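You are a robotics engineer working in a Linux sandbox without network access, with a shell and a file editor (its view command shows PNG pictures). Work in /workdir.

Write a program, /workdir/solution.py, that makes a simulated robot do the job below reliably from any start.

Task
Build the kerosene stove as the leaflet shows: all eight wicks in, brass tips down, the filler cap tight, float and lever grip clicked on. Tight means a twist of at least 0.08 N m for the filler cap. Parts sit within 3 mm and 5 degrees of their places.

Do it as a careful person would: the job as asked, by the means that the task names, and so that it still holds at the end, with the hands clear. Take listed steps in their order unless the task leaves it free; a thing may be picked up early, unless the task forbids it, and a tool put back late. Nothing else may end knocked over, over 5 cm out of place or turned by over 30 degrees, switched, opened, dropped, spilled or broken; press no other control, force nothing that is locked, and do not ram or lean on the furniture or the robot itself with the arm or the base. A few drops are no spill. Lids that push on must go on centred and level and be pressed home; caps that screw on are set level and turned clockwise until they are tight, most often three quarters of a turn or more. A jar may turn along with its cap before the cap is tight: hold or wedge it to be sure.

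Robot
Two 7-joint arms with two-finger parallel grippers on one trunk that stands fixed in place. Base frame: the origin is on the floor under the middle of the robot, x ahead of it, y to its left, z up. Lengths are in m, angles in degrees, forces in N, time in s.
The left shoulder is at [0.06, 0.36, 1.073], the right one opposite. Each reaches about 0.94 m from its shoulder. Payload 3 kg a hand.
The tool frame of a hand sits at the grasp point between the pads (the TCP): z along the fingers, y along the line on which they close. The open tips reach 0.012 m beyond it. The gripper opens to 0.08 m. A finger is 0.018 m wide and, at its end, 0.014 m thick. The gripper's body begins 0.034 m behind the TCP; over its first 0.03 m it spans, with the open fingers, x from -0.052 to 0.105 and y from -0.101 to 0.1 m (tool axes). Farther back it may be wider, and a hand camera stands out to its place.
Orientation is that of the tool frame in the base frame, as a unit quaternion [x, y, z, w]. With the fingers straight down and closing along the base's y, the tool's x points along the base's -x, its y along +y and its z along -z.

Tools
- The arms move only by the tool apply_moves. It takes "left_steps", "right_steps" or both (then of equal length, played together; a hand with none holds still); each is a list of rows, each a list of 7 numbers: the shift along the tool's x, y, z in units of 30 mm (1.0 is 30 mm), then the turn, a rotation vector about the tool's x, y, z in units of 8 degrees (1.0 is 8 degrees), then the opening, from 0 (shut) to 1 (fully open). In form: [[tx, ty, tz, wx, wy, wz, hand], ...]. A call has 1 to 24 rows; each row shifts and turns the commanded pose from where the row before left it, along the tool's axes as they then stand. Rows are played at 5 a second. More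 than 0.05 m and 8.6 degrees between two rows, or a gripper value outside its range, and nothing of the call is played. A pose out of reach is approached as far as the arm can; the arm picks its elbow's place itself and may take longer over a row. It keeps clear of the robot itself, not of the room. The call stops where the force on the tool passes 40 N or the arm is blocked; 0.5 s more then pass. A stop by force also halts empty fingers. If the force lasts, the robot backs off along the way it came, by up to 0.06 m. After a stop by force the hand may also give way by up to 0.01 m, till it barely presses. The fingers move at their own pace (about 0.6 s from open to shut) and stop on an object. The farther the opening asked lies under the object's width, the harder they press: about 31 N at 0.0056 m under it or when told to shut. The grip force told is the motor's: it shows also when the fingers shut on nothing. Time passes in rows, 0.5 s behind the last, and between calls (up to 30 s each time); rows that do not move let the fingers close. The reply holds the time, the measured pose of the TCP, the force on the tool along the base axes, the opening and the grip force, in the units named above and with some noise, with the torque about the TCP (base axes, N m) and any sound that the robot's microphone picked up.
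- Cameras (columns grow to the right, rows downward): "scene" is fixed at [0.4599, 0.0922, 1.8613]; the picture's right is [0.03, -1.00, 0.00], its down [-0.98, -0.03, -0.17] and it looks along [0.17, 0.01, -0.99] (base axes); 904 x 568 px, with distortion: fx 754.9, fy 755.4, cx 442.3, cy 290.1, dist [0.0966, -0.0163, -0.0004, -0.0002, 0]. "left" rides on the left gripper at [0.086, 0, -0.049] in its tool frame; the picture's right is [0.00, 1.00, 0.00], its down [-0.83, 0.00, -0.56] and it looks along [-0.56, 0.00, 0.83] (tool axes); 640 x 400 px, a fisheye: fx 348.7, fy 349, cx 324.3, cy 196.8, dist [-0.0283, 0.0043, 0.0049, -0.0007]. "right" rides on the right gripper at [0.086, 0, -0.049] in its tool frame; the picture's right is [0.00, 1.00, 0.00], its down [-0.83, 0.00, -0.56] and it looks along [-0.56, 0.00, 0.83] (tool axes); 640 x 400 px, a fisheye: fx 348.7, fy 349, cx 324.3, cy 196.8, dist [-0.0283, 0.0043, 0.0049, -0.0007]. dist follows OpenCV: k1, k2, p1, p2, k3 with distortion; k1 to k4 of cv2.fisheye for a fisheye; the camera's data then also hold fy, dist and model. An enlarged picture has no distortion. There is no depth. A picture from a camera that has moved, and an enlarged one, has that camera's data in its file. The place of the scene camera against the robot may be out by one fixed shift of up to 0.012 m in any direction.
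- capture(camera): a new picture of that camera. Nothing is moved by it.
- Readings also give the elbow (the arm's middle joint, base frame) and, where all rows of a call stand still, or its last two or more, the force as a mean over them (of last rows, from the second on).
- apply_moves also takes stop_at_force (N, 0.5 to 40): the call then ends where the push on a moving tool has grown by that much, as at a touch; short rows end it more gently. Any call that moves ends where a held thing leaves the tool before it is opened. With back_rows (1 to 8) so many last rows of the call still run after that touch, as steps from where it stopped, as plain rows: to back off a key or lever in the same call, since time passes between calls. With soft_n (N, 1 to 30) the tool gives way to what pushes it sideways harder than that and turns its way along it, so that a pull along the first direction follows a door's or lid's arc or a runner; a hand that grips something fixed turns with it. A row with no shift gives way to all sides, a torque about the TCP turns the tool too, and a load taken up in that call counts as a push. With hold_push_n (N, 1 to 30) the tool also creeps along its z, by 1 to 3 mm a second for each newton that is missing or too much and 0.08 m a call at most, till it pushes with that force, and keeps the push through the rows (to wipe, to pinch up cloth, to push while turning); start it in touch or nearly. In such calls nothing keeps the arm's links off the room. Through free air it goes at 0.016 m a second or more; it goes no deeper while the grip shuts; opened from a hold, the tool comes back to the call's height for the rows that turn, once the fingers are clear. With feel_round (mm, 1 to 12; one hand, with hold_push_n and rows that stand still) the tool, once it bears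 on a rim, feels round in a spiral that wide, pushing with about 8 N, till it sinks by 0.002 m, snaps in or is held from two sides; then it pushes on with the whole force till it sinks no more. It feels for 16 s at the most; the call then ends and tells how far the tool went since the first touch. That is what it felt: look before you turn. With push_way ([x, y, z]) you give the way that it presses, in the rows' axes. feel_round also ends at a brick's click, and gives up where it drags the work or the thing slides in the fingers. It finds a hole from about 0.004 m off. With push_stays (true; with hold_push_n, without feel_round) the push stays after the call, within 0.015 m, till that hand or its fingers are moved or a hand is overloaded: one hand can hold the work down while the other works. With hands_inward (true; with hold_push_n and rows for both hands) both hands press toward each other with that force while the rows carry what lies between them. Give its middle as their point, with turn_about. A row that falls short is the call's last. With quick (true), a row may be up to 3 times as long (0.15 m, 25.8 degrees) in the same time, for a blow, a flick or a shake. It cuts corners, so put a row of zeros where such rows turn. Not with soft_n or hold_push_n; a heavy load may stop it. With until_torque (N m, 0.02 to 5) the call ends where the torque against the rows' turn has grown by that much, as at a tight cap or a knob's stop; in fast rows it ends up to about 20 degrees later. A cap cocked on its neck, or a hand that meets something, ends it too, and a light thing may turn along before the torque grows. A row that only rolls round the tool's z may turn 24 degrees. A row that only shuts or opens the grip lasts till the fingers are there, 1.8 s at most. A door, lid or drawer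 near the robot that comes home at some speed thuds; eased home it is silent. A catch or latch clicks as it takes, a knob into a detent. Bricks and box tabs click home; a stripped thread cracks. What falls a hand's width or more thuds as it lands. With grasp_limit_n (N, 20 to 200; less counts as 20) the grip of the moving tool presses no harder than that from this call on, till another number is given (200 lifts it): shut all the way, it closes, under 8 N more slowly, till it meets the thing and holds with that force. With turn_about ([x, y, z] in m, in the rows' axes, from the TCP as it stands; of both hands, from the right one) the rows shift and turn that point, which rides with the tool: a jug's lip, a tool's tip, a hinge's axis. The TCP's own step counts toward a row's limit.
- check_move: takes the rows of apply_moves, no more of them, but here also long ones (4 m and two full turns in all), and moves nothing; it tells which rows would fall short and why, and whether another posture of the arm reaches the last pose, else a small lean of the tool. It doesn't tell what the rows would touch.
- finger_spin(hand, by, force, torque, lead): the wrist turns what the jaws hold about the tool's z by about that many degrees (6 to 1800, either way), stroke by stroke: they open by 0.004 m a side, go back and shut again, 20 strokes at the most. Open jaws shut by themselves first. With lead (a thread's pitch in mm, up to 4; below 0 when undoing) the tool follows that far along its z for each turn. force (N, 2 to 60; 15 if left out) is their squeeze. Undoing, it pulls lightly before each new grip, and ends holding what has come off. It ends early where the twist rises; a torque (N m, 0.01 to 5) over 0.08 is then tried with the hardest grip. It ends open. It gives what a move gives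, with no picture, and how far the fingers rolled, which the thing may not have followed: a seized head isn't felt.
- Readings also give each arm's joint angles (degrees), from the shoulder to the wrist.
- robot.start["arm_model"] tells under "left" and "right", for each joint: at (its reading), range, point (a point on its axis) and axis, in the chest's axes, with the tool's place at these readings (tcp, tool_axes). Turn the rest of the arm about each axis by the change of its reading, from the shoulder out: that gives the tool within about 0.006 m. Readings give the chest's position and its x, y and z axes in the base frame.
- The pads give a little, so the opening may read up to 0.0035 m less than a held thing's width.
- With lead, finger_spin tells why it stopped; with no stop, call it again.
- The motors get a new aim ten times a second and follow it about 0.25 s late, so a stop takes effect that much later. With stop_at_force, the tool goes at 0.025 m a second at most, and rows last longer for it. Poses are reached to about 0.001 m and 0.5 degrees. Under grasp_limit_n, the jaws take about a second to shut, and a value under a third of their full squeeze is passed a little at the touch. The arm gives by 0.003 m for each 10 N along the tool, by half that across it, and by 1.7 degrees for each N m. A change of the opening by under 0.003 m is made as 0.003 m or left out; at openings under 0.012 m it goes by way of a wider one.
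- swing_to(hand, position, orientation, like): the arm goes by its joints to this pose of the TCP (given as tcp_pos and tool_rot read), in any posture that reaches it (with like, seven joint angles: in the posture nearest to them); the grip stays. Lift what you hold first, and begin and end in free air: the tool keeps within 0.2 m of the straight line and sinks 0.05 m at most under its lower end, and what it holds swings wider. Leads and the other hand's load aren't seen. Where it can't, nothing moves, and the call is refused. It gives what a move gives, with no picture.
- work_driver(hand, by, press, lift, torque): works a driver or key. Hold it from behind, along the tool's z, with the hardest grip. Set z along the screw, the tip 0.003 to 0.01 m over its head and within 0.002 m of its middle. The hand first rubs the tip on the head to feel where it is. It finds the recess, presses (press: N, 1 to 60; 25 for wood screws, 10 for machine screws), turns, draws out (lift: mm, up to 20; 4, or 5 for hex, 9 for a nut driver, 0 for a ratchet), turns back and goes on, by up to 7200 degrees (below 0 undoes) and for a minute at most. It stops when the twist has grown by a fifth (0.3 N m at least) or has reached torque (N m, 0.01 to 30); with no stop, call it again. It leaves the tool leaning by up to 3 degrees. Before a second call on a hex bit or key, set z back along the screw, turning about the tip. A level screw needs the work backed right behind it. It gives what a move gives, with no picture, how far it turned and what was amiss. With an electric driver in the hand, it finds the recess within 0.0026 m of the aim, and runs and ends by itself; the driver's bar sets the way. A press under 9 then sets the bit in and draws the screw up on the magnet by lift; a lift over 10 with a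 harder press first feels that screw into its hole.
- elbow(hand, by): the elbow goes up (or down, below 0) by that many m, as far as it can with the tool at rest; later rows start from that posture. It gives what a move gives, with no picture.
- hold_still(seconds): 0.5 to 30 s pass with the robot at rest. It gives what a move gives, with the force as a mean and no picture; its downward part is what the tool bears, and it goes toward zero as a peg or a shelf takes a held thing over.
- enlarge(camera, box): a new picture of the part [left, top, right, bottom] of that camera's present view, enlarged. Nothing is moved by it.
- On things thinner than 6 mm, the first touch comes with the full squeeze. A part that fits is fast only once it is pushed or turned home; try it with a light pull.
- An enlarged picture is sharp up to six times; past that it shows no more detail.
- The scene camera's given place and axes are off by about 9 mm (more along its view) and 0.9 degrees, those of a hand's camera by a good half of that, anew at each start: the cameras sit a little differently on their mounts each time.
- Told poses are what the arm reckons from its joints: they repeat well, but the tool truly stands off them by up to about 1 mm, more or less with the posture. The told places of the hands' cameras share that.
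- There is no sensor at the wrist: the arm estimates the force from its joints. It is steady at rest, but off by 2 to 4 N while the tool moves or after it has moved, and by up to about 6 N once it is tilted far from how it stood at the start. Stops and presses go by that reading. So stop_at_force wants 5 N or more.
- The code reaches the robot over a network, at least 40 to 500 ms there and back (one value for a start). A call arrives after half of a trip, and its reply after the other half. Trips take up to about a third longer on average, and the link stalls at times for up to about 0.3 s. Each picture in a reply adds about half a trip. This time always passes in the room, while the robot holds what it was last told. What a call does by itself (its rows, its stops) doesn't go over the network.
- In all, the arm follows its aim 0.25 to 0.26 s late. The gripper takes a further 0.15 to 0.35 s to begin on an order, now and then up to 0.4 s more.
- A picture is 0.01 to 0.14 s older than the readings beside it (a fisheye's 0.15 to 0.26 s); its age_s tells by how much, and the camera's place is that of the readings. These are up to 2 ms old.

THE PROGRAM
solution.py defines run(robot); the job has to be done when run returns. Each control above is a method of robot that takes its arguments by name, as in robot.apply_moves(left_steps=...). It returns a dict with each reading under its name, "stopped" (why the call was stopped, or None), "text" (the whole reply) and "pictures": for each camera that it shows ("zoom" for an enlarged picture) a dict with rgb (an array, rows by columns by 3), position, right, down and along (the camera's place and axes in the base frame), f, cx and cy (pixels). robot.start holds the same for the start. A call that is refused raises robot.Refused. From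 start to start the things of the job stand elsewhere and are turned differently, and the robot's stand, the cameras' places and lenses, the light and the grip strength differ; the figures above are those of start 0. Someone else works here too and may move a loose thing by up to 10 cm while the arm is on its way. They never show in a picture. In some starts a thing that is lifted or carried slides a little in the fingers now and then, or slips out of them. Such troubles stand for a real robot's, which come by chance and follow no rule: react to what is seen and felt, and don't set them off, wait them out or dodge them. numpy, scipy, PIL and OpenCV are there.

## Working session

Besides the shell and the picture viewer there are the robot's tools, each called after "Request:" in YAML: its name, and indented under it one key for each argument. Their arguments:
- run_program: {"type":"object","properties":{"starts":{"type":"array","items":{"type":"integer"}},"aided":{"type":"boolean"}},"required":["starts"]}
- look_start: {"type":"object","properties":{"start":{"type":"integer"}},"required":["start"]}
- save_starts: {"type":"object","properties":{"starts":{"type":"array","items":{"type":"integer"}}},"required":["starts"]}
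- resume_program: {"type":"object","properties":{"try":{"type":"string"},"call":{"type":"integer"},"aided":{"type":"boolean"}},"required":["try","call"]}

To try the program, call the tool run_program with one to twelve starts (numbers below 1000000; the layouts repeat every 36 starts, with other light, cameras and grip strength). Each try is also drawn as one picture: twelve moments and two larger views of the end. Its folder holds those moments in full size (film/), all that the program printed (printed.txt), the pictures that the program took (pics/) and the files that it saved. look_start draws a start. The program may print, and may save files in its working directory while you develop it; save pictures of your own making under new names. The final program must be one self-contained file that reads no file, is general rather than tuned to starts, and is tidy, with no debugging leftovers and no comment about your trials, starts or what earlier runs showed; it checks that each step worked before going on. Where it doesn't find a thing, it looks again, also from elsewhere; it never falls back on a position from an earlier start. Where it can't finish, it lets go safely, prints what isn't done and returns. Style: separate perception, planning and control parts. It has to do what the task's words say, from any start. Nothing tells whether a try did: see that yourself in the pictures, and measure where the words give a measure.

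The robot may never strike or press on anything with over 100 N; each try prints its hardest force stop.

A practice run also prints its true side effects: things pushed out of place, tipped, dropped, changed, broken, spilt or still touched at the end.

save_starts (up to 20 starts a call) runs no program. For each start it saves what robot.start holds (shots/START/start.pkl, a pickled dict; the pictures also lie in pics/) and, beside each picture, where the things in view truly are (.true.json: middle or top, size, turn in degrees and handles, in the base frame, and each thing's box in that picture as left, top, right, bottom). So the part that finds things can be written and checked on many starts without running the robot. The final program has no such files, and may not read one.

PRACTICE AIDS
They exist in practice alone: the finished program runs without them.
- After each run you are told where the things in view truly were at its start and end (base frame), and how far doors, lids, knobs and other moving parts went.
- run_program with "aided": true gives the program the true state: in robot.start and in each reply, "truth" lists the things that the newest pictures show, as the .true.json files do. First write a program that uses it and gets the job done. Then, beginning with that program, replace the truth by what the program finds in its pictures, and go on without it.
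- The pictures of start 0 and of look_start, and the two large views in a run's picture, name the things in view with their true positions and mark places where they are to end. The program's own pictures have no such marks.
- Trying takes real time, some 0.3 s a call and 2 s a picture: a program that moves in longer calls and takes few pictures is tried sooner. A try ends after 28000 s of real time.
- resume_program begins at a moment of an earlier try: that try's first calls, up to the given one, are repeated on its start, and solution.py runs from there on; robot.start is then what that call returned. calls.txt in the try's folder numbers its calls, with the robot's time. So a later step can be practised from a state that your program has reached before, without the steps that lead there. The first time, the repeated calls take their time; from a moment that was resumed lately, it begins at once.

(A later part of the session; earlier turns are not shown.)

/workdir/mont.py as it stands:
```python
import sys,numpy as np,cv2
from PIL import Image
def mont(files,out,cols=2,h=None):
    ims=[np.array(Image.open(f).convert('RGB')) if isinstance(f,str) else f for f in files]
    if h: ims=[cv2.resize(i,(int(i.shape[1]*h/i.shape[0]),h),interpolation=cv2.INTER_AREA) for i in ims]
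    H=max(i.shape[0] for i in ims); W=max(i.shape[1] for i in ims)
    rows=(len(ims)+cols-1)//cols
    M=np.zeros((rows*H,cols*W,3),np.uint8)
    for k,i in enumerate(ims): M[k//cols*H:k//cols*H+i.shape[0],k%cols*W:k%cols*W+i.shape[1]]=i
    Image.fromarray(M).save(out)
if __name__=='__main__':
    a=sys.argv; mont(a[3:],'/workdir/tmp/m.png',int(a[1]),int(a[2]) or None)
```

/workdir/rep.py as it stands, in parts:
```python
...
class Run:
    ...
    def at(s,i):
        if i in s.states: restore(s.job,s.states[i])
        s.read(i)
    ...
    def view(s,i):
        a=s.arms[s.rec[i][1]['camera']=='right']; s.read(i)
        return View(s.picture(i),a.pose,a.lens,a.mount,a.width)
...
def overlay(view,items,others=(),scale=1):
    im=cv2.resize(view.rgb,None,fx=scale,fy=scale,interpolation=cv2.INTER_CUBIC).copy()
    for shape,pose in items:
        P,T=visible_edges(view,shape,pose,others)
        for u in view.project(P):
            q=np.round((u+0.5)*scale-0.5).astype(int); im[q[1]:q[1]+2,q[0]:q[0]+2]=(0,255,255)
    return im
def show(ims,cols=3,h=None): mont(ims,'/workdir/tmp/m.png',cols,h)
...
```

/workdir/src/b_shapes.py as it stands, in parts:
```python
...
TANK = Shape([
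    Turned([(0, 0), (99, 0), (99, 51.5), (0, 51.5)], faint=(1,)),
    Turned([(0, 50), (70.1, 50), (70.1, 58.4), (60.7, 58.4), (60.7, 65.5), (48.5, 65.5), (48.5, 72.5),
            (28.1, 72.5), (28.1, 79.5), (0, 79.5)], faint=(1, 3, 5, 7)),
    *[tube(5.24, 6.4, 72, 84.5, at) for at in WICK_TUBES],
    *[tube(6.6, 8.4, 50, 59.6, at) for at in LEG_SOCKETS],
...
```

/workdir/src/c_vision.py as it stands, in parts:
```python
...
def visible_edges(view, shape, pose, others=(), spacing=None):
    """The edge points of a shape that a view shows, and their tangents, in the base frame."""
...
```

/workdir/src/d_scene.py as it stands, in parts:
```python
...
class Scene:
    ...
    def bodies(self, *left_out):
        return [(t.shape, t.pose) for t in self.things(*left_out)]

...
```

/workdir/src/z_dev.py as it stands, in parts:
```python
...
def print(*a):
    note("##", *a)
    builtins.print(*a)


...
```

```bash
cd /workdir && grep -v '^ ' runs/019_start37/log.txt | cut -c1-200 | sed -n '3,200p' | grep -v '^TANK\|^VIEWS'; echo; grep -v '^ ' runs/019_start38/log.txt | cut -c1-200| sed -n '9,200p' | grep -v '^VIEWS'
```

```text
FOUND mat [0.7] [0] [784.91, 20.91, 749.39] 
FOUND wick block [0.75, 0.33, 0.21, 0.41, 0.41, 0.34] [0, 0, 0, 0, 0, 0] [688.61, 226.01, 772.04] 
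FOUND pot stand [0.84, 0.24] [0, 0] [851.87, 286.26, 819.29] [true1: err [-1.1, 1.3, -1.7] tilt 0 vs 0.0]
FOUND heat jacket [0.78, 0.31, 0.26] [0, 0, 0] [859.38, -328.17, 790.39] [true1: err [-0.6, 1.8, -1.6] tilt 0 vs 0.0]
FOUND outer sleeve [0.81, 0.3, 0.17, 0.13] [0, 3, 0, 0] [869.34, -168.21, 792.89] [true1: err [-0.7, 1.8, -1.1] tilt 0 vs 0.0]
FOUND flame plate [0.84, 0.41, 0.27] [0, 4, 0] [649.14, -308.42, 759.39] [true1: err [-0.9, 1.6, -1.6] tilt 0 vs 0.0]
FOUND inner sleeve [0.78, 0.28, 0.18] [0, 0, 3] [618.47, -131.98, 794.39] [true1: err [-1.5, 2.0, -1.6] tilt 0 vs 0.0]
FOUND lever grip [0.8, 0.61, 0.8, 0.8, 0.8, 0.8] [0, 179, 0, 0, 0, 0] [658.96, 117.92, 760.89] [true1: err [-1.0, 0.9, -1.1] tilt 0 vs 0.0]
FOUND filler cap [0.42, 0.73, 0.73, 0.54, 0.57, 0.73] [150, 31, 31, 22, 25, 31] [604.21, 209.37, 752.92] [true1: err [-0.8, 0.4, -1.1] tilt 30 vs 30.6]
FOUND float [0.73, 0.73, 0.29, 0.43, 0.33, 0.32] [96, 96, 17, 118, 11, 9] [705.96, 33.63, 761.18] [true1: err [-1.0, 0.6, -0.8] tilt 96 vs 96.0]
MOVE lever grip pot stand left 0.6 30/-0>30/-0 final=False
CONFIRM pot stand 0.06 () moved [-3.0, 0.5, -0.0] by 0.0 yaw 0.2 [true1: err [13.9, -51.2, -1.7] tilt 0 vs 0.0]
## Taking stock: the pot stand is no longer where it was
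FOUND pot stand [0.83, 0.23] [0, 0] [833.35, 339.42, 819.29] [true1: err [-1.7, 1.4, -1.7] tilt 0 vs 0.0]
MOVE lever grip lever grip left 5.2 120/27>-20/27 final=True
CONFIRM lever grip 0.85 () moved [0.0, 0.2, -0.0] by 0.0 yaw 0.0 [true1: err [-1.0, 1.1, -1.1] tilt 0 vs 0.0]
HELD lever grip 0.85 (2,) moved [0.4, -0.2, 0.4] by 0.5 yaw -0.0 [true1: err [-1.0, 1.2, -1.8] tilt 0 vs 0.6]
PRESSED -3.2 [-4.6, 0.9, 17.4] True
SEAT lever grip 0.84 (2,) moved [0.4, -0.4, 0.7] by 0.2 yaw 50.2 [true1: err [-1.0, 0.5, -1.4] tilt 0 vs 0.5]
DONE lever grip [0.23, -0.05, -0.37] 0.5 True
MOVE float SHOVE left 1.3 [-35.0, -60.62, 0.0] 150/-10 w0.006
CONFIRM float 0.75 () moved [-0.2, 0.1, 0.0] by 0.0 yaw 0.0 [true1: err [-1.2, 0.8, -0.8] tilt 96 vs 96.0]
FOUND float [0.79, 0.79, 0.34, 0.35, 0.28, 0.42] [96, 96, 22, 37, 21, 143] [675.72, -25.07, 761.08] [true1: err [-1.3, 0.9, -0.9] tilt 96 vs 96.0]
MOVE float SHOVE right 0.6 [-35.0, 60.62, 0.0] -150/0 w0.08
CONFIRM float 0.74 () moved [0.8, -0.4, -0.0] by 0.7 yaw -0.7 [true1: err [-0.4, 0.5, -0.9] tilt 96 vs 96.0]
FOUND float [0.74, 0.74, 0.2, 0.23, 0.21, 0.2] [96, 96, 4, 177, 96, 19] [640.86, 35.99, 761.16] [true1: err [-1.1, 1.0, -0.8] tilt 96 vs 96.2]
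MOVE float None
MOVE filler cap filler cap right 2.3 -179/-21>0/10 final=True
CONFIRM filler cap 0.64 () moved [0.3, -0.4, -0.0] by 0.5 yaw -0.9 [true1: err [-0.5, 0.0, -1.1] tilt 30 vs 30.6]
HELD filler cap 0.65 (2,) moved [-0.5, 0.0, -0.2] by 0.8 yaw -0.0 [true1: err [-1.0, 0.6, -0.9] tilt 1 vs 0.9]
SEAT filler cap 0.76 (2,) moved [-0.2, 0.1, -0.4] by 0.5 yaw -0.3 [true1: err [-1.0, 1.1, -1.1] tilt 0 vs 0.5]
DONE filler cap [-0.38, -0.03, 3.92] 0.51 False
SEAT filler cap 0.76 (2,) moved [-0.3, 0.1, -0.4] by 0.6 yaw -0.1 [true1: err [-1.3, 1.2, -0.5] tilt 0 vs 0.5]
STROKES 90 [-0.23, 0.05, 3.5] 0.53 0.0 [-0.1, -0.08, -0.12]
SEAT filler cap 0.75 (2,) moved [-0.2, 0.1, -0.4] by 0.2 yaw -0.0 [true1: err [-1.5, 1.2, -0.9] tilt 0 vs 0.4]
STROKES 180 [-0.25, -0.02, 3.12] 0.37 -0.04 [-0.14, -0.13, -0.2]
SEAT filler cap 0.75 (2,) moved [0.1, 0.0, -0.6] by 0.2 yaw -0.1 [true1: err [-1.4, 0.3, -0.5] tilt 0 vs 0.5]
STROKES 270 [-0.21, -0.01, 2.55] 0.51 0.02 [-0.11, -0.09, -0.12]
SEAT filler cap 0.75 (2,) moved [-0.3, 3.3, -0.5] by 0.2 yaw -0.8 [true1: err [-1.7, 0.5, -0.9] tilt 0 vs 0.3]
STROKES 360 [-0.24, 0.37, 2.08] 0.34 0.03 [-0.1, -0.13, -0.05]
SEAT filler cap 0.76 (2,) moved [0.2, -0.1, -0.5] by 0.1 yaw -0.1 [true1: err [-1.5, 0.5, -0.5] tilt 0 vs 0.5]
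STROKES 450 [-0.31, 0.04, 1.55] 0.49 0.06 [-0.11, -0.02, -0.11]
SEAT filler cap 0.76 (2,) moved [-0.1, 0.5, -0.6] by 0.1 yaw -0.2 [true1: err [-1.6, 0.9, -1.0] tilt 0 vs 0.6]
STROKES 540 [-0.15, 0.05, 0.98] 0.59 0.04 [-0.01, -0.06, -0.13]
SEAT filler cap 0.76 (2,) moved [-0.1, -0.1, -0.4] by 0.2 yaw 0.0 [true1: err [-1.7, 0.8, -0.5] tilt 0 vs 0.4]
STROKES 630 [-0.29, -0.02, 0.55] 0.42 -0.04 [-0.04, -0.11, -0.22]
SEAT filler cap 0.76 (2,) moved [-0.2, 0.2, -0.4] by 0.1 yaw -0.1 [true1: err [-1.9, 1.0, -0.9] tilt 0 vs 0.5]
STROKES 720 [-0.23, -0.05, 0.12] 0.48 0.07 [-0.09, -0.07, -0.05]
SEAT filler cap 0.76 (2,) moved [0.1, 0.3, -0.0] by 0.1 yaw -0.1 [true1: err [-1.8, 0.3, -0.9] tilt 0 vs 0.5]
STROKES 810 [-0.23, -0.04, 0.11] 0.46 0.23 [0.13, 0.08, 0.13]
MOVE float None
## Taking stock: there is no way to take the float to its place
MOVE float None
## Taking stock: there is no way to take the float to its place
MOVE float None
## Taking stock: there is no way to take the float to its place
MOVE float None
## Taking stock: there is no way to take the float to its place
MOVE float None
## Taking stock: there is no way to take the float to its place
MOVE float None
## Taking stock: there is no way to take the float to its place
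## Not done: float, wick, wick, wick, wick, wick, wick, wick, wick, inner sleeve, outer sleeve, heat jacket, flame plate, pot stand

FOUND inner sleeve [0.82, 0.18, 0.26, 0.1] [0, 0, 0, 0] [561.91, -298.29, 795.37] [true1: err [-0.1, -0.3, -0.6] tilt 0 vs 0.0]
FOUND lever grip [0.78, 0.79, 0.79, 0.38, 0.79, 0.67] [94, 86, 94, 5, 86, 91] [489.98, 74.38, 751.0] [true1: err [-0.0, 0.4, -0.0] tilt 85 vs 85.7]
FOUND filler cap [0.77, 0.41, 0.77, 0.77, 0.77, 0.77] [0, 179, 0, 0, 0, 0] [559.7, 26.8, 757.37] [true1: err [-0.3, 0.8, -0.6] tilt 0 vs 0.0]
FOUND float [0.75, 0.75, 0.37, 0.17, 0.16, 0.27] [96, 96, 66, 95, 20, 112] [605.27, -3.42, 761.61] [true1: err [0.3, 0.6, -0.4] tilt 96 vs 96.1]
MOVE lever grip lever grip left 8.6 2/46>130/-40 final=True
CONFIRM lever grip 0.91 () moved [0.3, -0.5, 0.0] by 0.4 yaw 0.4 [true1: err [0.3, -0.1, -0.0] tilt 85 vs 85.7]
TANK tank 0.65 () moved [-0.2, 0.0, -0.0] by 0.0 yaw 0.0 
HELD lever grip 0.82 (2,) moved [-1.2, 1.3, -1.0] by 1.8 yaw -0.2 [true1: err [-0.5, 0.1, 0.2] tilt 1 vs 1.8]
PRESSED -3.2 [-2.7, 0.0, 20.6] True
TANK tank 0.66 () moved [-0.0, -0.4, -0.0] by 0.0 yaw -0.2 
SEAT lever grip 0.78 (2,) moved [0.2, 0.4, 1.0] by 0.5 yaw 49.5 [true1: err [-0.0, 0.1, -0.2] tilt 0 vs 0.3]
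DONE lever grip [0.35, 0.18, -0.18] 0.26 True
MOVE float SHOVE left 0.3 [-60.62, -35.0, 0.0] 120/0 w0.08
CONFIRM float 0.78 () moved [1.8, 1.4, 0.0] by 1.5 yaw -1.5 [true1: err [0.0, -0.0, -0.4] tilt 96 vs 96.1]
FOUND float [0.17, 0.32, 0.23, 0.19, 0.21, 0.21] [4, 139, 20, 124, 92, 23] None 
## Taking stock: the float is not where it was left
FOUND float [0.1, 0.2, 0.1, 0.1, 0.08, 0.1] [178, 92, 149, 153, 150, 155] None 
FOUND float [0.74, 0.32, 0.32, 0.33, 0.3, 0.27] [96, 28, 29, 34, 17, 173] [556.85, -47.8, 761.51] [true1: err [-0.2, 0.2, -0.5] tilt 96 vs 95.8]
MOVE float float left 8.6 163/16>-0/16 final=False
CONFIRM float 0.79 () moved [0.3, 0.3, 0.0] by 0.4 yaw -0.4 [true1: err [0.2, 0.5, -0.5] tilt 96 vs 95.8]
HELD float 0.64 (2,) moved [-0.3, -0.1, 0.1] by 0.2 yaw -0.6 [true1: err [0.5, 0.2, -0.4] tilt 96 vs 95.9]
FOUND float [0.72, 0.33, 0.72, 0.72, 0.24, 0.31] [96, 47, 96, 96, 94, 66] [545.34, 280.22, 761.48] [true1: err [0.3, 0.2, -0.5] tilt 96 vs 96.4]
MOVE float float right 8.1 -0/52>-90/-44 final=True
CONFIRM float 0.68 () moved [-0.5, -0.1, -0.0] by 1.3 yaw 1.3 [true1: err [-0.2, 0.1, -0.5] tilt 96 vs 96.4]
TANK tank 0.0 () moved [-8.0, -8.0, 0.0] by 0.0 yaw 0.0 
## Taking stock: the tank is no longer where it was
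MOVE float float right 7.9 -0/52>-100/-44 final=True
CONFIRM float 0.68 () moved [0.9, -0.1, -0.0] by 0.7 yaw 0.7 [true1: err [-0.3, 0.5, 0.3] tilt 96 vs 96.3]
TANK tank 0.0 () moved [-8.0, -8.0, 0.0] by 0.0 yaw 0.0 
## Taking stock: the tank is no longer where it was
MOVE float float right 7.4 0/52>-100/-44 final=True
CONFIRM float 0.65 () moved [-0.2, 0.9, -0.0] by 0.1 yaw 0.1 [true1: err [-0.9, 0.0, 2.1] tilt 96 vs 96.0]
TANK tank 0.0 () moved [-8.0, -8.0, 0.0] by 0.0 yaw 0.0 
## Taking stock: the tank is no longer where it was
FOUND float [-0.01, 0.13, 0.1, 0.09, 0.1, 0.11] [91, 121, 146, 177, 118, 155] None 
FOUND float [0.73, 0.73, 0.21, 0.31, 0.25, 0.3] [96, 96, 95, 118, 95, 41] [545.06, 280.02, 761.93] [true1: err [0.1, 0.0, -0.1] tilt 96 vs 96.2]
MOVE float float right 8.0 0/52>-90/-44 final=True
CONFIRM float 0.69 () moved [-0.3, -0.1, 0.0] by 0.0 yaw -0.0 [true1: err [-0.3, -0.1, -0.1] tilt 96 vs 96.2]
TANK tank 0.0 () moved [-8.0, -8.0, 0.0] by 0.0 yaw 0.0 
## Taking stock: the tank is no longer where it was
FOUND float [0.04, 0.04, 0.03, 0.06, 0.06, 0.06] [178, 150, 149, 152, 150, 151] None 
FOUND float [0.08, 0.17, 0.1, 0.1, 0.16, 0.0] [142, 174, 144, 153, 148, 126] None 
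FOUND float [0.08, 0.09, 0.09, 0.06, 0.08, 0.08] [171, 157, 145, 149, 158, 157] None 
FOUND float [0.06, 0.05, 0.02, 0.06, 0.06, 0.06] [178, 151, 151, 152, 150, 145] None 
FOUND float [0.14, 0.12, 0.13, 0.12, 0.11, 0.06] [148, 153, 153, 171, 124, 149] None 
FOUND float [0.1, 0.14, 0.17, 0.19, 0.08, 0.05] [91, 95, 72, 174, 94, 150] None 
FOUND float [0.73, 0.73, 0.23, 0.73, 0.23, 0.26] [96, 96, 116, 96, 95, 119] [545.71, 279.91, 761.87] [true1: err [-0.3, -0.1, -0.1] tilt 96 vs 96.1]
MOVE float float right 8.0 -1/52>-90/-44 final=True
CONFIRM float 0.7 () moved [-0.2, 0.1, 0.0] by 0.5 yaw 0.5 [true1: err [-0.5, -0.0, -0.1] tilt 96 vs 96.1]
TANK tank 0.0 () moved [-8.0, -8.0, 0.0] by 0.0 yaw 0.0 
## Taking stock: the tank is no longer where it was
FOUND float [0.09, 0.05, 0.06, 0.1, 0.03, 0.06] [174, 147, 94, 95, 146, 95] None 
FOUND float [0.13, 0.18, 0.17, 0.1, 0.17, 0.1] [153, 174, 150, 149, 122, 149] None 
FOUND float [0.7, 0.71, 0.25, 0.2, 0.29, 0.15] [96, 96, 92, 96, 117, 96] [546.49, 280.54, 761.67] [true1: err [-0.5, 0.5, -0.3] tilt 96 vs 96.4]
MOVE float float right 8.1 -2/52>-90/-44 final=True
CONFIRM float 0.71 () moved [-0.4, -0.3, 0.0] by 1.3 yaw 1.3 [true1: err [-0.9, 0.2, -0.3] tilt 96 vs 96.4]
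TANK tank 0.0 () moved [-8.0, -8.0, 0.0] by 0.0 yaw 0.0 
## Taking stock: the tank is no longer where it was
## Not done: float, filler cap, wick, wick, wick, wick, wick, wick, wick, wick, inner sleeve, outer sleeve, heat jacket, flame plate, pot stand
```

```bash
cd /workdir && grep -v '^ ' runs/019_start69/log.txt | cut -c1-200 | sed -n '3,200p' | grep -v '^TANK\|^VIEWS\|wick'; grep  'stand\|STROK' runs/019_start52/log.txt | tail -12 | cut -c1-200
```

```text
FOUND mat [0.8] [0] [486.11, -130.37, 750.43] 
FOUND pot stand [0.88, 0.16, 0.23, 0.23] [0, 0, 0, 0] [556.52, 153.43, 820.33] [true1: err [0.5, -0.6, -0.7] tilt 0 vs 0.0]
FOUND heat jacket [0.82, 0.34, 0.26] [0, 0, 0] [559.77, -480.92, 791.43] [true1: err [-0.2, -0.9, -0.6] tilt 0 vs 0.0]
FOUND outer sleeve [0.85] [0] [570.46, -320.69, 793.93] [true1: err [0.5, -0.7, -0.1] tilt 0 vs 0.0]
FOUND flame plate [0.86, 0.42, 0.26] [0, 0, 0] [402.14, -441.95, 760.43] [true1: err [0.1, 0.0, -0.6] tilt 0 vs 0.0]
FOUND inner sleeve [0.82, 0.06] [0, 0] [317.37, -326.87, 795.43] [true1: err [-0.6, 0.1, -0.6] tilt 0 vs 0.0]
FOUND lever grip [0.58, 0.42, 0.58, 0.36, 0.58, 0.33] [0, 179, 0, 18, 0, 18] [442.03, 9.91, 761.93] [true1: err [0.0, -0.1, -0.1] tilt 0 vs 0.0]
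FOUND filler cap [0.79, 0.44, 0.71, 0.79, 0.78, 0.79] [1, 175, 0, 1, 1, 1] [349.25, -33.1, 758.26] [true1: err [0.2, -0.1, 0.3] tilt 0 vs 1.1]
FOUND float [0.03, 0.21, 0.18, 0.12, 0.23, 0.2] [97, 95, 70, 141, 177, 152] None 
FOUND float [0.0, 0.11, 0.0, 0.13, 0.08, 0.08] [145, 152, 153, 150, 118, 121] None 
FOUND float [0.72, 0.72, 0.35, 0.26, 0.28, 0.29] [97, 97, 88, 114, 94, 35] [413.6, -164.88, 762.06] [true1: err [0.6, -0.9, 0.1] tilt 96 vs 96.7]
MOVE lever grip pot stand right 0.4 -78/0>-60/0 final=False
CONFIRM pot stand 0.1 () moved [-2.3, -5.0, -0.0] by 0.0 yaw 0.5 [true1: err [-38.7, 34.4, 3.3] tilt 5 vs 0.0]
## Taking stock: the pot stand is no longer where it was
FOUND pot stand [0.83, 0.13] [5, 0] [593.54, 113.77, 816.92] [true1: err [0.5, -0.2, -0.1] tilt 5 vs 4.8]
MOVE lever grip pot stand right 0.6 -61/-4>-30/-0 final=False
CONFIRM pot stand 0.85 () moved [-0.2, -0.5, -0.0] by 0.0 yaw -0.3 [true1: err [0.3, -0.7, -0.1] tilt 5 vs 4.8]
HELD pot stand 0.82 (2,) moved [-0.2, -0.2, -0.6] by 0.3 yaw 0.0 [true1: err [1.1, 0.4, -0.7] tilt 0 vs 0.1]
FOUND pot stand [0.25] [1] None 
## Taking stock: the pot stand is not where it was left
FOUND pot stand [0.79] [5] [379.82, 314.33, 817.04] [true1: err [0.8, -0.7, 0.0] tilt 5 vs 4.9]
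MOVE lever grip SHOVE left 3.6 [-9.06, -33.81, 0.0] -15/-20 w0.08
CONFIRM lever grip 0.69 () moved [-1.4, -0.8, 0.0] by 0.0 yaw 0.0 [true1: err [-1.3, -0.9, -0.1] tilt 0 vs 0.0]
FOUND lever grip [0.87, 0.66, 0.87, 0.87, 0.87, 0.87] [0, 178, 0, 0, 0, 0] [433.14, -24.23, 761.93] [true1: err [0.1, -0.2, -0.1] tilt 0 vs 0.0]
MOVE lever grip SHOVE left 1.4 [-35.0, -60.62, 0.0] 150/0 w0.08
CONFIRM lever grip 0.86 () moved [0.2, 0.1, 0.0] by 0.0 yaw 0.0 [true1: err [0.3, -0.1, -0.1] tilt 0 vs 0.0]
FOUND lever grip [0.88, 0.67, 0.88, 0.88, 0.88, 0.88] [0, 179, 0, 0, 0, 0] [399.98, -85.31, 761.93] [true1: err [-0.0, -0.3, -0.1] tilt 0 vs 0.0]
MOVE lever grip lever grip right 2.7 140/-0>130/0 final=True
CONFIRM lever grip 0.92 () moved [0.1, 0.2, 0.0] by 0.0 yaw 0.0 [true1: err [0.0, -0.1, -0.1] tilt 0 vs 0.0]
HELD lever grip 0.74 (2,) moved [0.0, 0.0, 0.6] by 0.7 yaw 0.0 [true1: err [0.5, -0.3, -0.1] tilt 0 vs 0.7]
PRESSED -2.2 [-2.0, -3.2, 13.6] True
SEAT lever grip 0.86 (2,) moved [0.1, 0.1, 0.2] by 1.0 yaw -170.1 [true1: err [0.1, -0.1, -0.6] tilt 0 vs 1.2]
DONE lever grip [-0.27, 0.3, -0.59] 1.19 True
MOVE float float right 6.1 -7/27>120/27 final=False
CONFIRM float 0.78 () moved [-0.2, 0.1, -0.0] by 0.1 yaw -0.1 [true1: err [0.4, -0.7, 0.1] tilt 96 vs 96.7]
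HELD float 0.75 (2,) moved [-0.2, 0.4, -0.1] by 0.6 yaw -0.5 [true1: err [0.1, 0.0, -0.2] tilt 96 vs 96.1]
FOUND float [0.78, 0.78, 0.37, 0.37, 0.29, 0.31] [96, 96, 37, 37, 26, 67] [344.87, -534.86, 762.04] [true1: err [-0.1, 0.1, 0.0] tilt 96 vs 96.1]
MOVE float float right 7.3 120/52>-40/-44 final=True
CONFIRM float 0.71 () moved [-0.1, -0.1, -0.0] by 0.1 yaw -0.1 [true1: err [-0.2, 0.0, 0.0] tilt 96 vs 96.1]
HELD float 0.66 (2,) moved [-0.2, 0.1, -0.1] by 0.2 yaw 0.1 [true1: err [-0.0, -0.9, -0.2] tilt 1 vs 0.3]
PRESSED -3.0 [-4.3, 1.1, 19.9] True
SEAT float 0.57 (2,) moved [0.0, -0.1, 0.0] by 1.1 yaw -140.0 [true1: err [0.2, -1.0, -0.1] tilt 0 vs 0.9]
DONE float [-0.54, 0.28, -0.18] 0.85 True
MOVE filler cap filler cap left 2.7 100/11>0/10 final=True
CONFIRM filler cap 0.74 () moved [0.1, -0.2, -0.0] by 0.0 yaw 0.0 [true1: err [0.3, -0.3, 0.3] tilt 0 vs 1.1]
HELD filler cap 0.63 (2,) moved [-0.6, -0.0, 0.1] by 0.4 yaw 0.0 [true1: err [0.1, -0.7, -0.2] tilt 1 vs 0.4]
SEAT filler cap 0.75 (2,) moved [0.4, 0.0, 0.3] by 0.7 yaw 99.8 [true1: err [-0.0, -0.4, 0.4] tilt 0 vs 0.5]
DONE filler cap [-0.16, -0.02, 4.42] 0.54 False
SEAT filler cap 0.77 (2,) moved [-0.0, -0.2, -0.6] by 0.3 yaw 0.2 [true1: err [-0.0, -0.6, 0.9] tilt 0 vs 0.8]
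STROKES 90 [-0.01, -0.03, 3.83] 0.83 -0.02 [0.11, 0.01, 0.06]
SEAT filler cap 0.76 (2,) moved [0.1, -0.2, -0.6] by 0.2 yaw -0.0 [true1: err [0.1, -0.8, 0.2] tilt 0 vs 1.0]
STROKES 180 [-0.02, -0.01, 3.2] 0.97 -0.02 [0.15, 0.05, 0.04]
SEAT filler cap 0.77 (2,) moved [-0.1, -0.1, -0.5] by 0.1 yaw -0.0 [true1: err [0.0, -0.9, -0.3] tilt 0 vs 1.0]
STROKES 270 [0.01, -0.13, 2.71] 1.02 -0.04 [0.07, 0.06, -0.01]
SEAT filler cap 0.77 (2,) moved [-0.4, 1.7, -0.4] by 0.4 yaw -0.5 [true1: err [-0.4, -0.2, 0.4] tilt 0 vs 0.7]
STROKES 360 [-0.01, -0.01, 2.33] 0.67 0.01 [0.04, 0.12, 0.04]
SEAT filler cap 0.76 (2,) moved [0.3, -0.3, -0.8] by 0.4 yaw -0.0 [true1: err [-0.1, -0.4, -0.4] tilt 0 vs 1.0]
STROKES 450 [-0.14, -0.0, 1.54] 1.04 -0.01 [0.14, 0.07, 0.05]
SEAT filler cap 0.77 (2,) moved [-0.1, 0.0, -0.3] by 0.3 yaw -0.0 [true1: err [-0.2, -0.4, 0.3] tilt 0 vs 0.8]
STROKES 540 [0.0, -0.02, 1.25] 0.82 0.0 [0.1, 0.07, 0.07]
SEAT filler cap 0.77 (2,) moved [-0.3, -0.1, -0.4] by 0.0 yaw -0.0 [true1: err [-0.4, -0.5, -0.2] tilt 0 vs 0.8]
STROKES 630 [0.0, -0.15, 0.82] 0.82 0.01 [0.13, 0.07, 0.09]
SEAT filler cap 0.78 (2,) moved [-0.4, 1.0, -0.4] by 0.2 yaw -0.1 [true1: err [0.2, -0.5, 0.4] tilt 0 vs 0.6]
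STROKES 720 [0.02, -0.03, 0.39] 0.6 0.02 [0.18, 0.04, 0.14]
SEAT filler cap 0.78 (2,) moved [-0.0, 0.0, -0.1] by 0.1 yaw -0.2 [true1: err [0.2, -0.5, 0.3] tilt 0 vs 0.7]
STROKES 810 [0.01, 0.11, 0.31] 0.66 0.23 [0.31, 0.29, 0.31]
MOVE inner sleeve inner sleeve left 1.0 100/-10>139/-10 final=True
CONFIRM inner sleeve 0.7 () moved [0.6, -1.3, 0.0] by 0.0 yaw 0.0 [true1: err [-0.1, -1.2, -0.6] tilt 0 vs 0.0]
HELD inner sleeve 0.83 (2,) moved [-0.4, 0.4, 0.9] by 0.1 yaw 0.0 [true1: err [0.5, -0.6, -0.4] tilt 0 vs 0.1]
SEAT inner sleeve 0.83 (2,) moved [-0.5, -0.4, -2.2] by 0.4 yaw -39.7 [true1: err [0.0, -1.1, -0.1] tilt 0 vs 0.3]
DONE inner sleeve [-0.3, -0.5, 0.11] 0.29 False
MOVE outer sleeve outer sleeve right 1.7 -90/-0>-91/0 final=True
CONFIRM outer sleeve 0.87 () moved [-0.1, 0.5, 0.0] by 0.0 yaw 0.0 [true1: err [0.3, -0.2, -0.1] tilt 0 vs 0.0]
HELD outer sleeve 0.85 (2,) moved [-0.4, -0.3, 0.3] by 0.6 yaw -0.3 [true1: err [0.5, -0.4, -0.6] tilt 0 vs 0.5]
SEAT outer sleeve 0.83 (2,) moved [-0.4, 0.2, -4.3] by 0.3 yaw 1.0 [true1: err [-0.3, -0.9, 0.4] tilt 0 vs 0.1]
DONE outer sleeve [-0.72, -0.29, 0.12] 0.06 False
MOVE heat jacket heat jacket right 1.8 -150/-0>-80/0 final=True
CONFIRM heat jacket 0.87 () moved [0.6, 0.3, 0.0] by 0.0 yaw 0.0 [true1: err [0.3, -0.6, -0.6] tilt 0 vs 0.0]
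HELD heat jacket 0.87 (2,) moved [-1.6, 1.1, -0.2] by 1.0 yaw 1.2 [true1: err [0.3, -1.0, -0.3] tilt 1 vs 1.1]
SEAT heat jacket 0.86 (2,) moved [-0.1, 0.2, -25.8] by 0.3 yaw -70.4 [true1: err [0.2, -1.1, 0.4] tilt 0 vs 0.1]
DONE heat jacket [-0.53, 1.35, 0.59] 0.11 False
MOVE flame plate flame plate right 1.2 -130/0>-120/0 final=True
CONFIRM flame plate 0.87 () moved [0.2, 0.2, 0.0] by 0.0 yaw 0.0 [true1: err [0.4, 0.2, -0.6] tilt 0 vs 0.0]
HELD flame plate 0.73 (2,) moved [-0.4, -0.7, 0.6] by 0.2 yaw -0.0 [true1: err [0.7, -0.2, -0.4] tilt 1 vs 0.7]
SEAT flame plate 0.7 (2,) moved [-0.3, -0.2, -1.5] by 0.2 yaw -10.0 [true1: err [-0.5, -0.5, 0.1] tilt 0 vs 0.1]
DONE flame plate [0.38, 0.18, 0.26] 0.1 False
MOVE pot stand pot stand right 0.7 -29/4>-30/-0 final=True
CONFIRM pot stand 0.79 () moved [-0.6, 0.5, -0.0] by 0.0 yaw -0.4 [true1: err [1.3, -1.1, 0.0] tilt 5 vs 4.9]
HELD pot stand 0.78 (2,) moved [-0.7, 0.2, -0.3] by 0.2 yaw 0.5 [true1: err [0.6, -0.4, -0.6] tilt 1 vs 0.3]
SEAT pot stand 0.83 (2,) moved [-0.6, -0.3, -2.4] by 0.2 yaw 0.1 [true1: err [0.1, -1.1, -0.6] tilt 0 vs 0.0]
DONE pot stand [-0.47, -0.32, -0.34] 0.01 False
## The stove is built.
STROKES 270 [-0.21, 0.04, 2.37] 0.61 0.04 [-0.03, -0.02, -0.11]
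STROKES 360 [-0.24, 0.02, 1.84] 0.56 0.02 [-0.07, -0.11, -0.05]
STROKES 450 [-0.25, 0.06, 1.36] 0.57 0.02 [-0.09, -0.08, -0.07]
STROKES 540 [-0.15, 0.07, 0.76] 0.66 0.0 [-0.09, -0.09, -0.1]
STROKES 630 [-0.21, 0.04, 0.44] 0.59 -0.01 [-0.12, -0.12, -0.09]
STROKES 720 [-0.2, 0.05, -0.12] 0.59 0.07 [-0.09, -0.09, 0.04]
STROKES 810 [-0.19, 0.08, -0.09] 0.59 0.17 [0.09, 0.09, 0.06]
MOVE pot stand pot stand left 0.6 120/0>30/0 final=True
CONFIRM pot stand 0.84 () moved [0.1, -0.4, 0.0] by 0.0 yaw -0.1 [true1: err [-0.1, -0.0, -0.7] tilt 0 vs 0.0]
HELD pot stand 0.82 (2,) moved [0.3, 0.9, -0.1] by 0.2 yaw 0.4 [true1: err [-0.1, 0.0, -0.5] tilt 0 vs 0.3]
SEAT pot stand 0.82 (2,) moved [-0.5, -0.2, -1.6] by 0.2 yaw -0.3 [true1: err [0.6, 0.4, -0.5] tilt 0 vs 0.2]
DONE pot stand [-0.35, 0.23, -0.24] 0.21 False
```

```bash
cd /workdir && grep -B6 -m1 'TANK tank 0.0' runs/019_start38/log.txt | cut -c1-220; grep -B22 -m1 'float is not where' runs/019_start38/log.txt | cut -c1-200; grep -n 'MOVE float' runs/019_start37/log.txt | head -4;  grep -A1 'MOVE float' runs/019_start37/log.txt | head -9 | cut -c1-100
```

```text
  278 apply r  n1 t492.8 [0.5285, 0.2794, 0.7663] yaw1 tilt52 q[49, 65, 17, 71, -92, 52, -61] F[3.7, 0.7, 0.1] Tz0.48 w0.0185   
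  279 apply r  n3 t494.0 [0.529, 0.2797, 0.7856] yaw1 tilt52 q[48, 63, 17, 72, -91, 52, -62] F[2.9, 1.1, -1.0] Tz0.49 w0.0185   
  281 apply r  n7 t496.1 [0.5294, 0.2798, 0.8937] yaw1 tilt52 q[45, 51, 21, 79, -86, 55, -69] F[3.2, 0.6, -0.9] Tz0.43 w0.0185   
  282 apply r  n19 t500.5 [0.7824, -0.1585, 0.896] yaw-90 tilt-44 q[-28, 61, 51, 82, 1, 47, -89] F[1.2, 0.3, -0.9] Tz0.45 w0.0185   
  283 apply r {'stop_at_force': 15} n5 t502.5 [0.7826, -0.1592, 0.8607] yaw-90 tilt-44 q[-27, 64, 49, 81, 1, 46, -91] F[0.2, 0.1, -0.8] Tz0.41 w0.0185   
  285 enlar r {'box': [148, 0, 597, 400]}    
TANK tank 0.0 () moved [-8.0, -8.0, 0.0] by 0.0 yaw 0.0 
  144 apply l  n1 t243.0 [0.7944, 0.0207, 0.8648] yaw130 tilt-42 q[11, 53, 20, 85, 35, 8, -65] F[-0.2, 0.4, -0.7] Tz-0.24 w0.0799   cpu5.6
  146 apply l  n7 t245.2 [0.5844, -0.0153, 0.8631] yaw120 tilt-0 q[46, 32, -11, 106, 8, 42, -30] F[-0.5, -0.4, -0.9] Tz-0.22 w0.0799   
  147 apply l  n7 t247.2 [0.5844, -0.0152, 0.803] yaw120 tilt-0 q[45, 39, -10, 105, 11, 37, -31] F[-0.8, -0.5, -0.5] Tz0.06 w0.0799   
  149 enlar l {'box': [319, 171, 473, 325]}    
CONFIRM float 0.78 () moved [1.8, 1.4, 0.0] by 1.5 yaw -1.5 [true1: err [0.0, -0.0, -0.4] tilt 96 vs 96.1]
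  150 apply l {'stop_at_force': 12} n1 t249.3 [0.5849, -0.0155, 0.7987] yaw120 tilt-0 q[45, 40, -10, 104, 11, 37, -31] F[-0.1, -0.7, -0.8] Tz-0.03 w0.0799   
  151 apply l {'stop_at_force': 12} n3 t250.5 [0.5845, -0.0165, 0.7901] yaw120 tilt0 q[45, 41, -10, 104, 11, 37, -31] F[0.1, -0.8, -0.2] Tz0.03 w0.0799   
  152 apply l {'stop_at_force': 12} n3 t251.7 [0.5855, -0.0157, 0.7779] yaw120 tilt-0 q[45, 42, -10, 104, 11, 35, -31] F[-0.9, -0.3, -0.2] Tz0.07 w0.0799   
  153 apply l {'stop_at_force': 12} n3 t252.8 [0.5842, -0.0159, 0.7725] yaw120 tilt-0 q[45, 43, -9, 104, 11, 34, -31] F[0.4, -1.8, 0.1] Tz0.12 w0.0799   
  154 apply l {'stop_at_force': 10} n20 t257.4 [0.5206, -0.0522, 0.7738] yaw120 tilt0 q[50, 39, -8, 110, 11, 32, -26] F[-0.4, -0.5, -0.5] Tz-0.03 w0.0799   
  155 apply l  n1 t258.1 [0.5223, -0.0519, 0.7736] yaw120 tilt-0 q[50, 39, -8, 110, 11, 32, -26] F[-0.1, -0.1, -1.1] Tz-0.02 w0.0799   
  156 apply l  n4 t259.5 [0.5224, -0.0518, 0.8044] yaw120 tilt-0 q[50, 35, -9, 111, 10, 34, -25] F[-0.5, 0.4, -1.7] Tz-0.13 w0.0799   
  158 apply l  n3 t261.4 [0.5265, -0.0036, 0.8557] yaw120 tilt-2 q[48, 25, -10, 120, 8, 34, -28] F[-0.6, -0.1, -0.7] Tz-0.23 w0.0799   
  160 enlar l {'box': [263, 164, 394, 294]}    
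  161 apply l  n13 t266.6 [0.4401, 0.4608, 1.0892] yaw120 tilt-28 q[19, -40, -41, 149, 3, 56, -78] F[1.3, -0.2, -1.3] Tz-0.35 w0.0799   
  162 swing l  n0 t268.6 [0.4401, 0.4595, 1.0896] yaw120 tilt-28 q[-26, -30, 0, 148, 31, 64, -100] F[-1.4, 0.0, -0.9] Tz-0.01 w0.0799   
  164 apply r  n20 t273.2 [0.5369, -0.0748, 0.8546] yaw-105 tilt-2 q[30, 21, 1, 127, 2, 31, -46] F[-0.3, -2.3, -2.0] Tz-0.06 w0.0799   
  166 enlar r {'box': [258, 171, 387, 300]}    
  168 apply r  n11 t278.0 [0.563, -0.0443, 0.8615] yaw-30 tilt10 q[26, 24, 7, 121, -23, 33, -98] F[1.2, -1.1, -1.9] Tz0.06 w0.0799   
  170 enlar r {'box': [259, 169, 388, 298]}    
VIEWS float [160, 166, 170]
FOUND float [0.17, 0.32, 0.23, 0.19, 0.21, 0.21] [4, 139, 20, 124, 92, 23] None 
## Taking stock: the float is not where it was left
184:MOVE float SHOVE left 1.3 [-35.0, -60.62, 0.0] 150/-10 w0.006
211:MOVE float SHOVE right 0.6 [-35.0, 60.62, 0.0] -150/0 w0.08
235:MOVE float None
625:MOVE float None
MOVE float SHOVE left 1.3 [-35.0, -60.62, 0.0] 150/-10 w0.006
  178 apply l  n1 t348.7 [0.8949, 0.1197, 0.8628] yaw-20 tilt27 q[-5, 74, 42, 51, -51, 41, -166] F[2
--
MOVE float SHOVE right 0.6 [-35.0, 60.62, 0.0] -150/0 w0.08
  209 apply l  n14 t415.1 [0.4415, 0.4594, 1.0921] yaw120 tilt-28 q[-30, -29, 4, 147, 33, 65, -102] 
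--
MOVE float None
MOVE filler cap filler cap right 2.3 -179/-21>0/10 final=True
--
```

```bash
cd /workdir && cat > tmp/a.py <<'E'
from rep import *
R=Run('019_start38'); R.at(285); v=R.view(285); sc=R.scene
ims=[v.rgb,overlay(v,[(TANK,sc.tank.pose)],sc.bodies(sc.tank))]
print(len(visible_edges(v,TANK,sc.tank.pose)[0]),len(visible_edges(v,TANK,sc.tank.pose,sc.bodies(sc.tank))[0]), v.f, v.eye)
ims+=[R.view(i).rgb for i in (149,160,166)]
R=Run('019_start37')
ims+=[cv2.imread(sorted(glob.glob('runs/019_start37/film/*'))[-1])[...,::-1]]
show(ims,3,500)
E
python < tmp/a.py
```

```text
633 0 339.3 [ 0.78 -0.26  0.84]Traceback (most recent call last):
  File "<stdin>", line 5, in <module>
  File "/workdir/rep.py", line 26, in view
    a=s.arms[s.rec[i][1]['camera']=='right']; s.read(i)
                                              ~~~~~~^^^
  File "/workdir/rep.py", line 19, in read
    for a in s.arms: a.read(s.rec[i][2])
                     ~~~~~~^^^^^^^^^^^^^
  File "<string>", line 1395, in read
  File "<string>", line 1439, in check_hold
sol.Setback: the float has turned in the fingers
```

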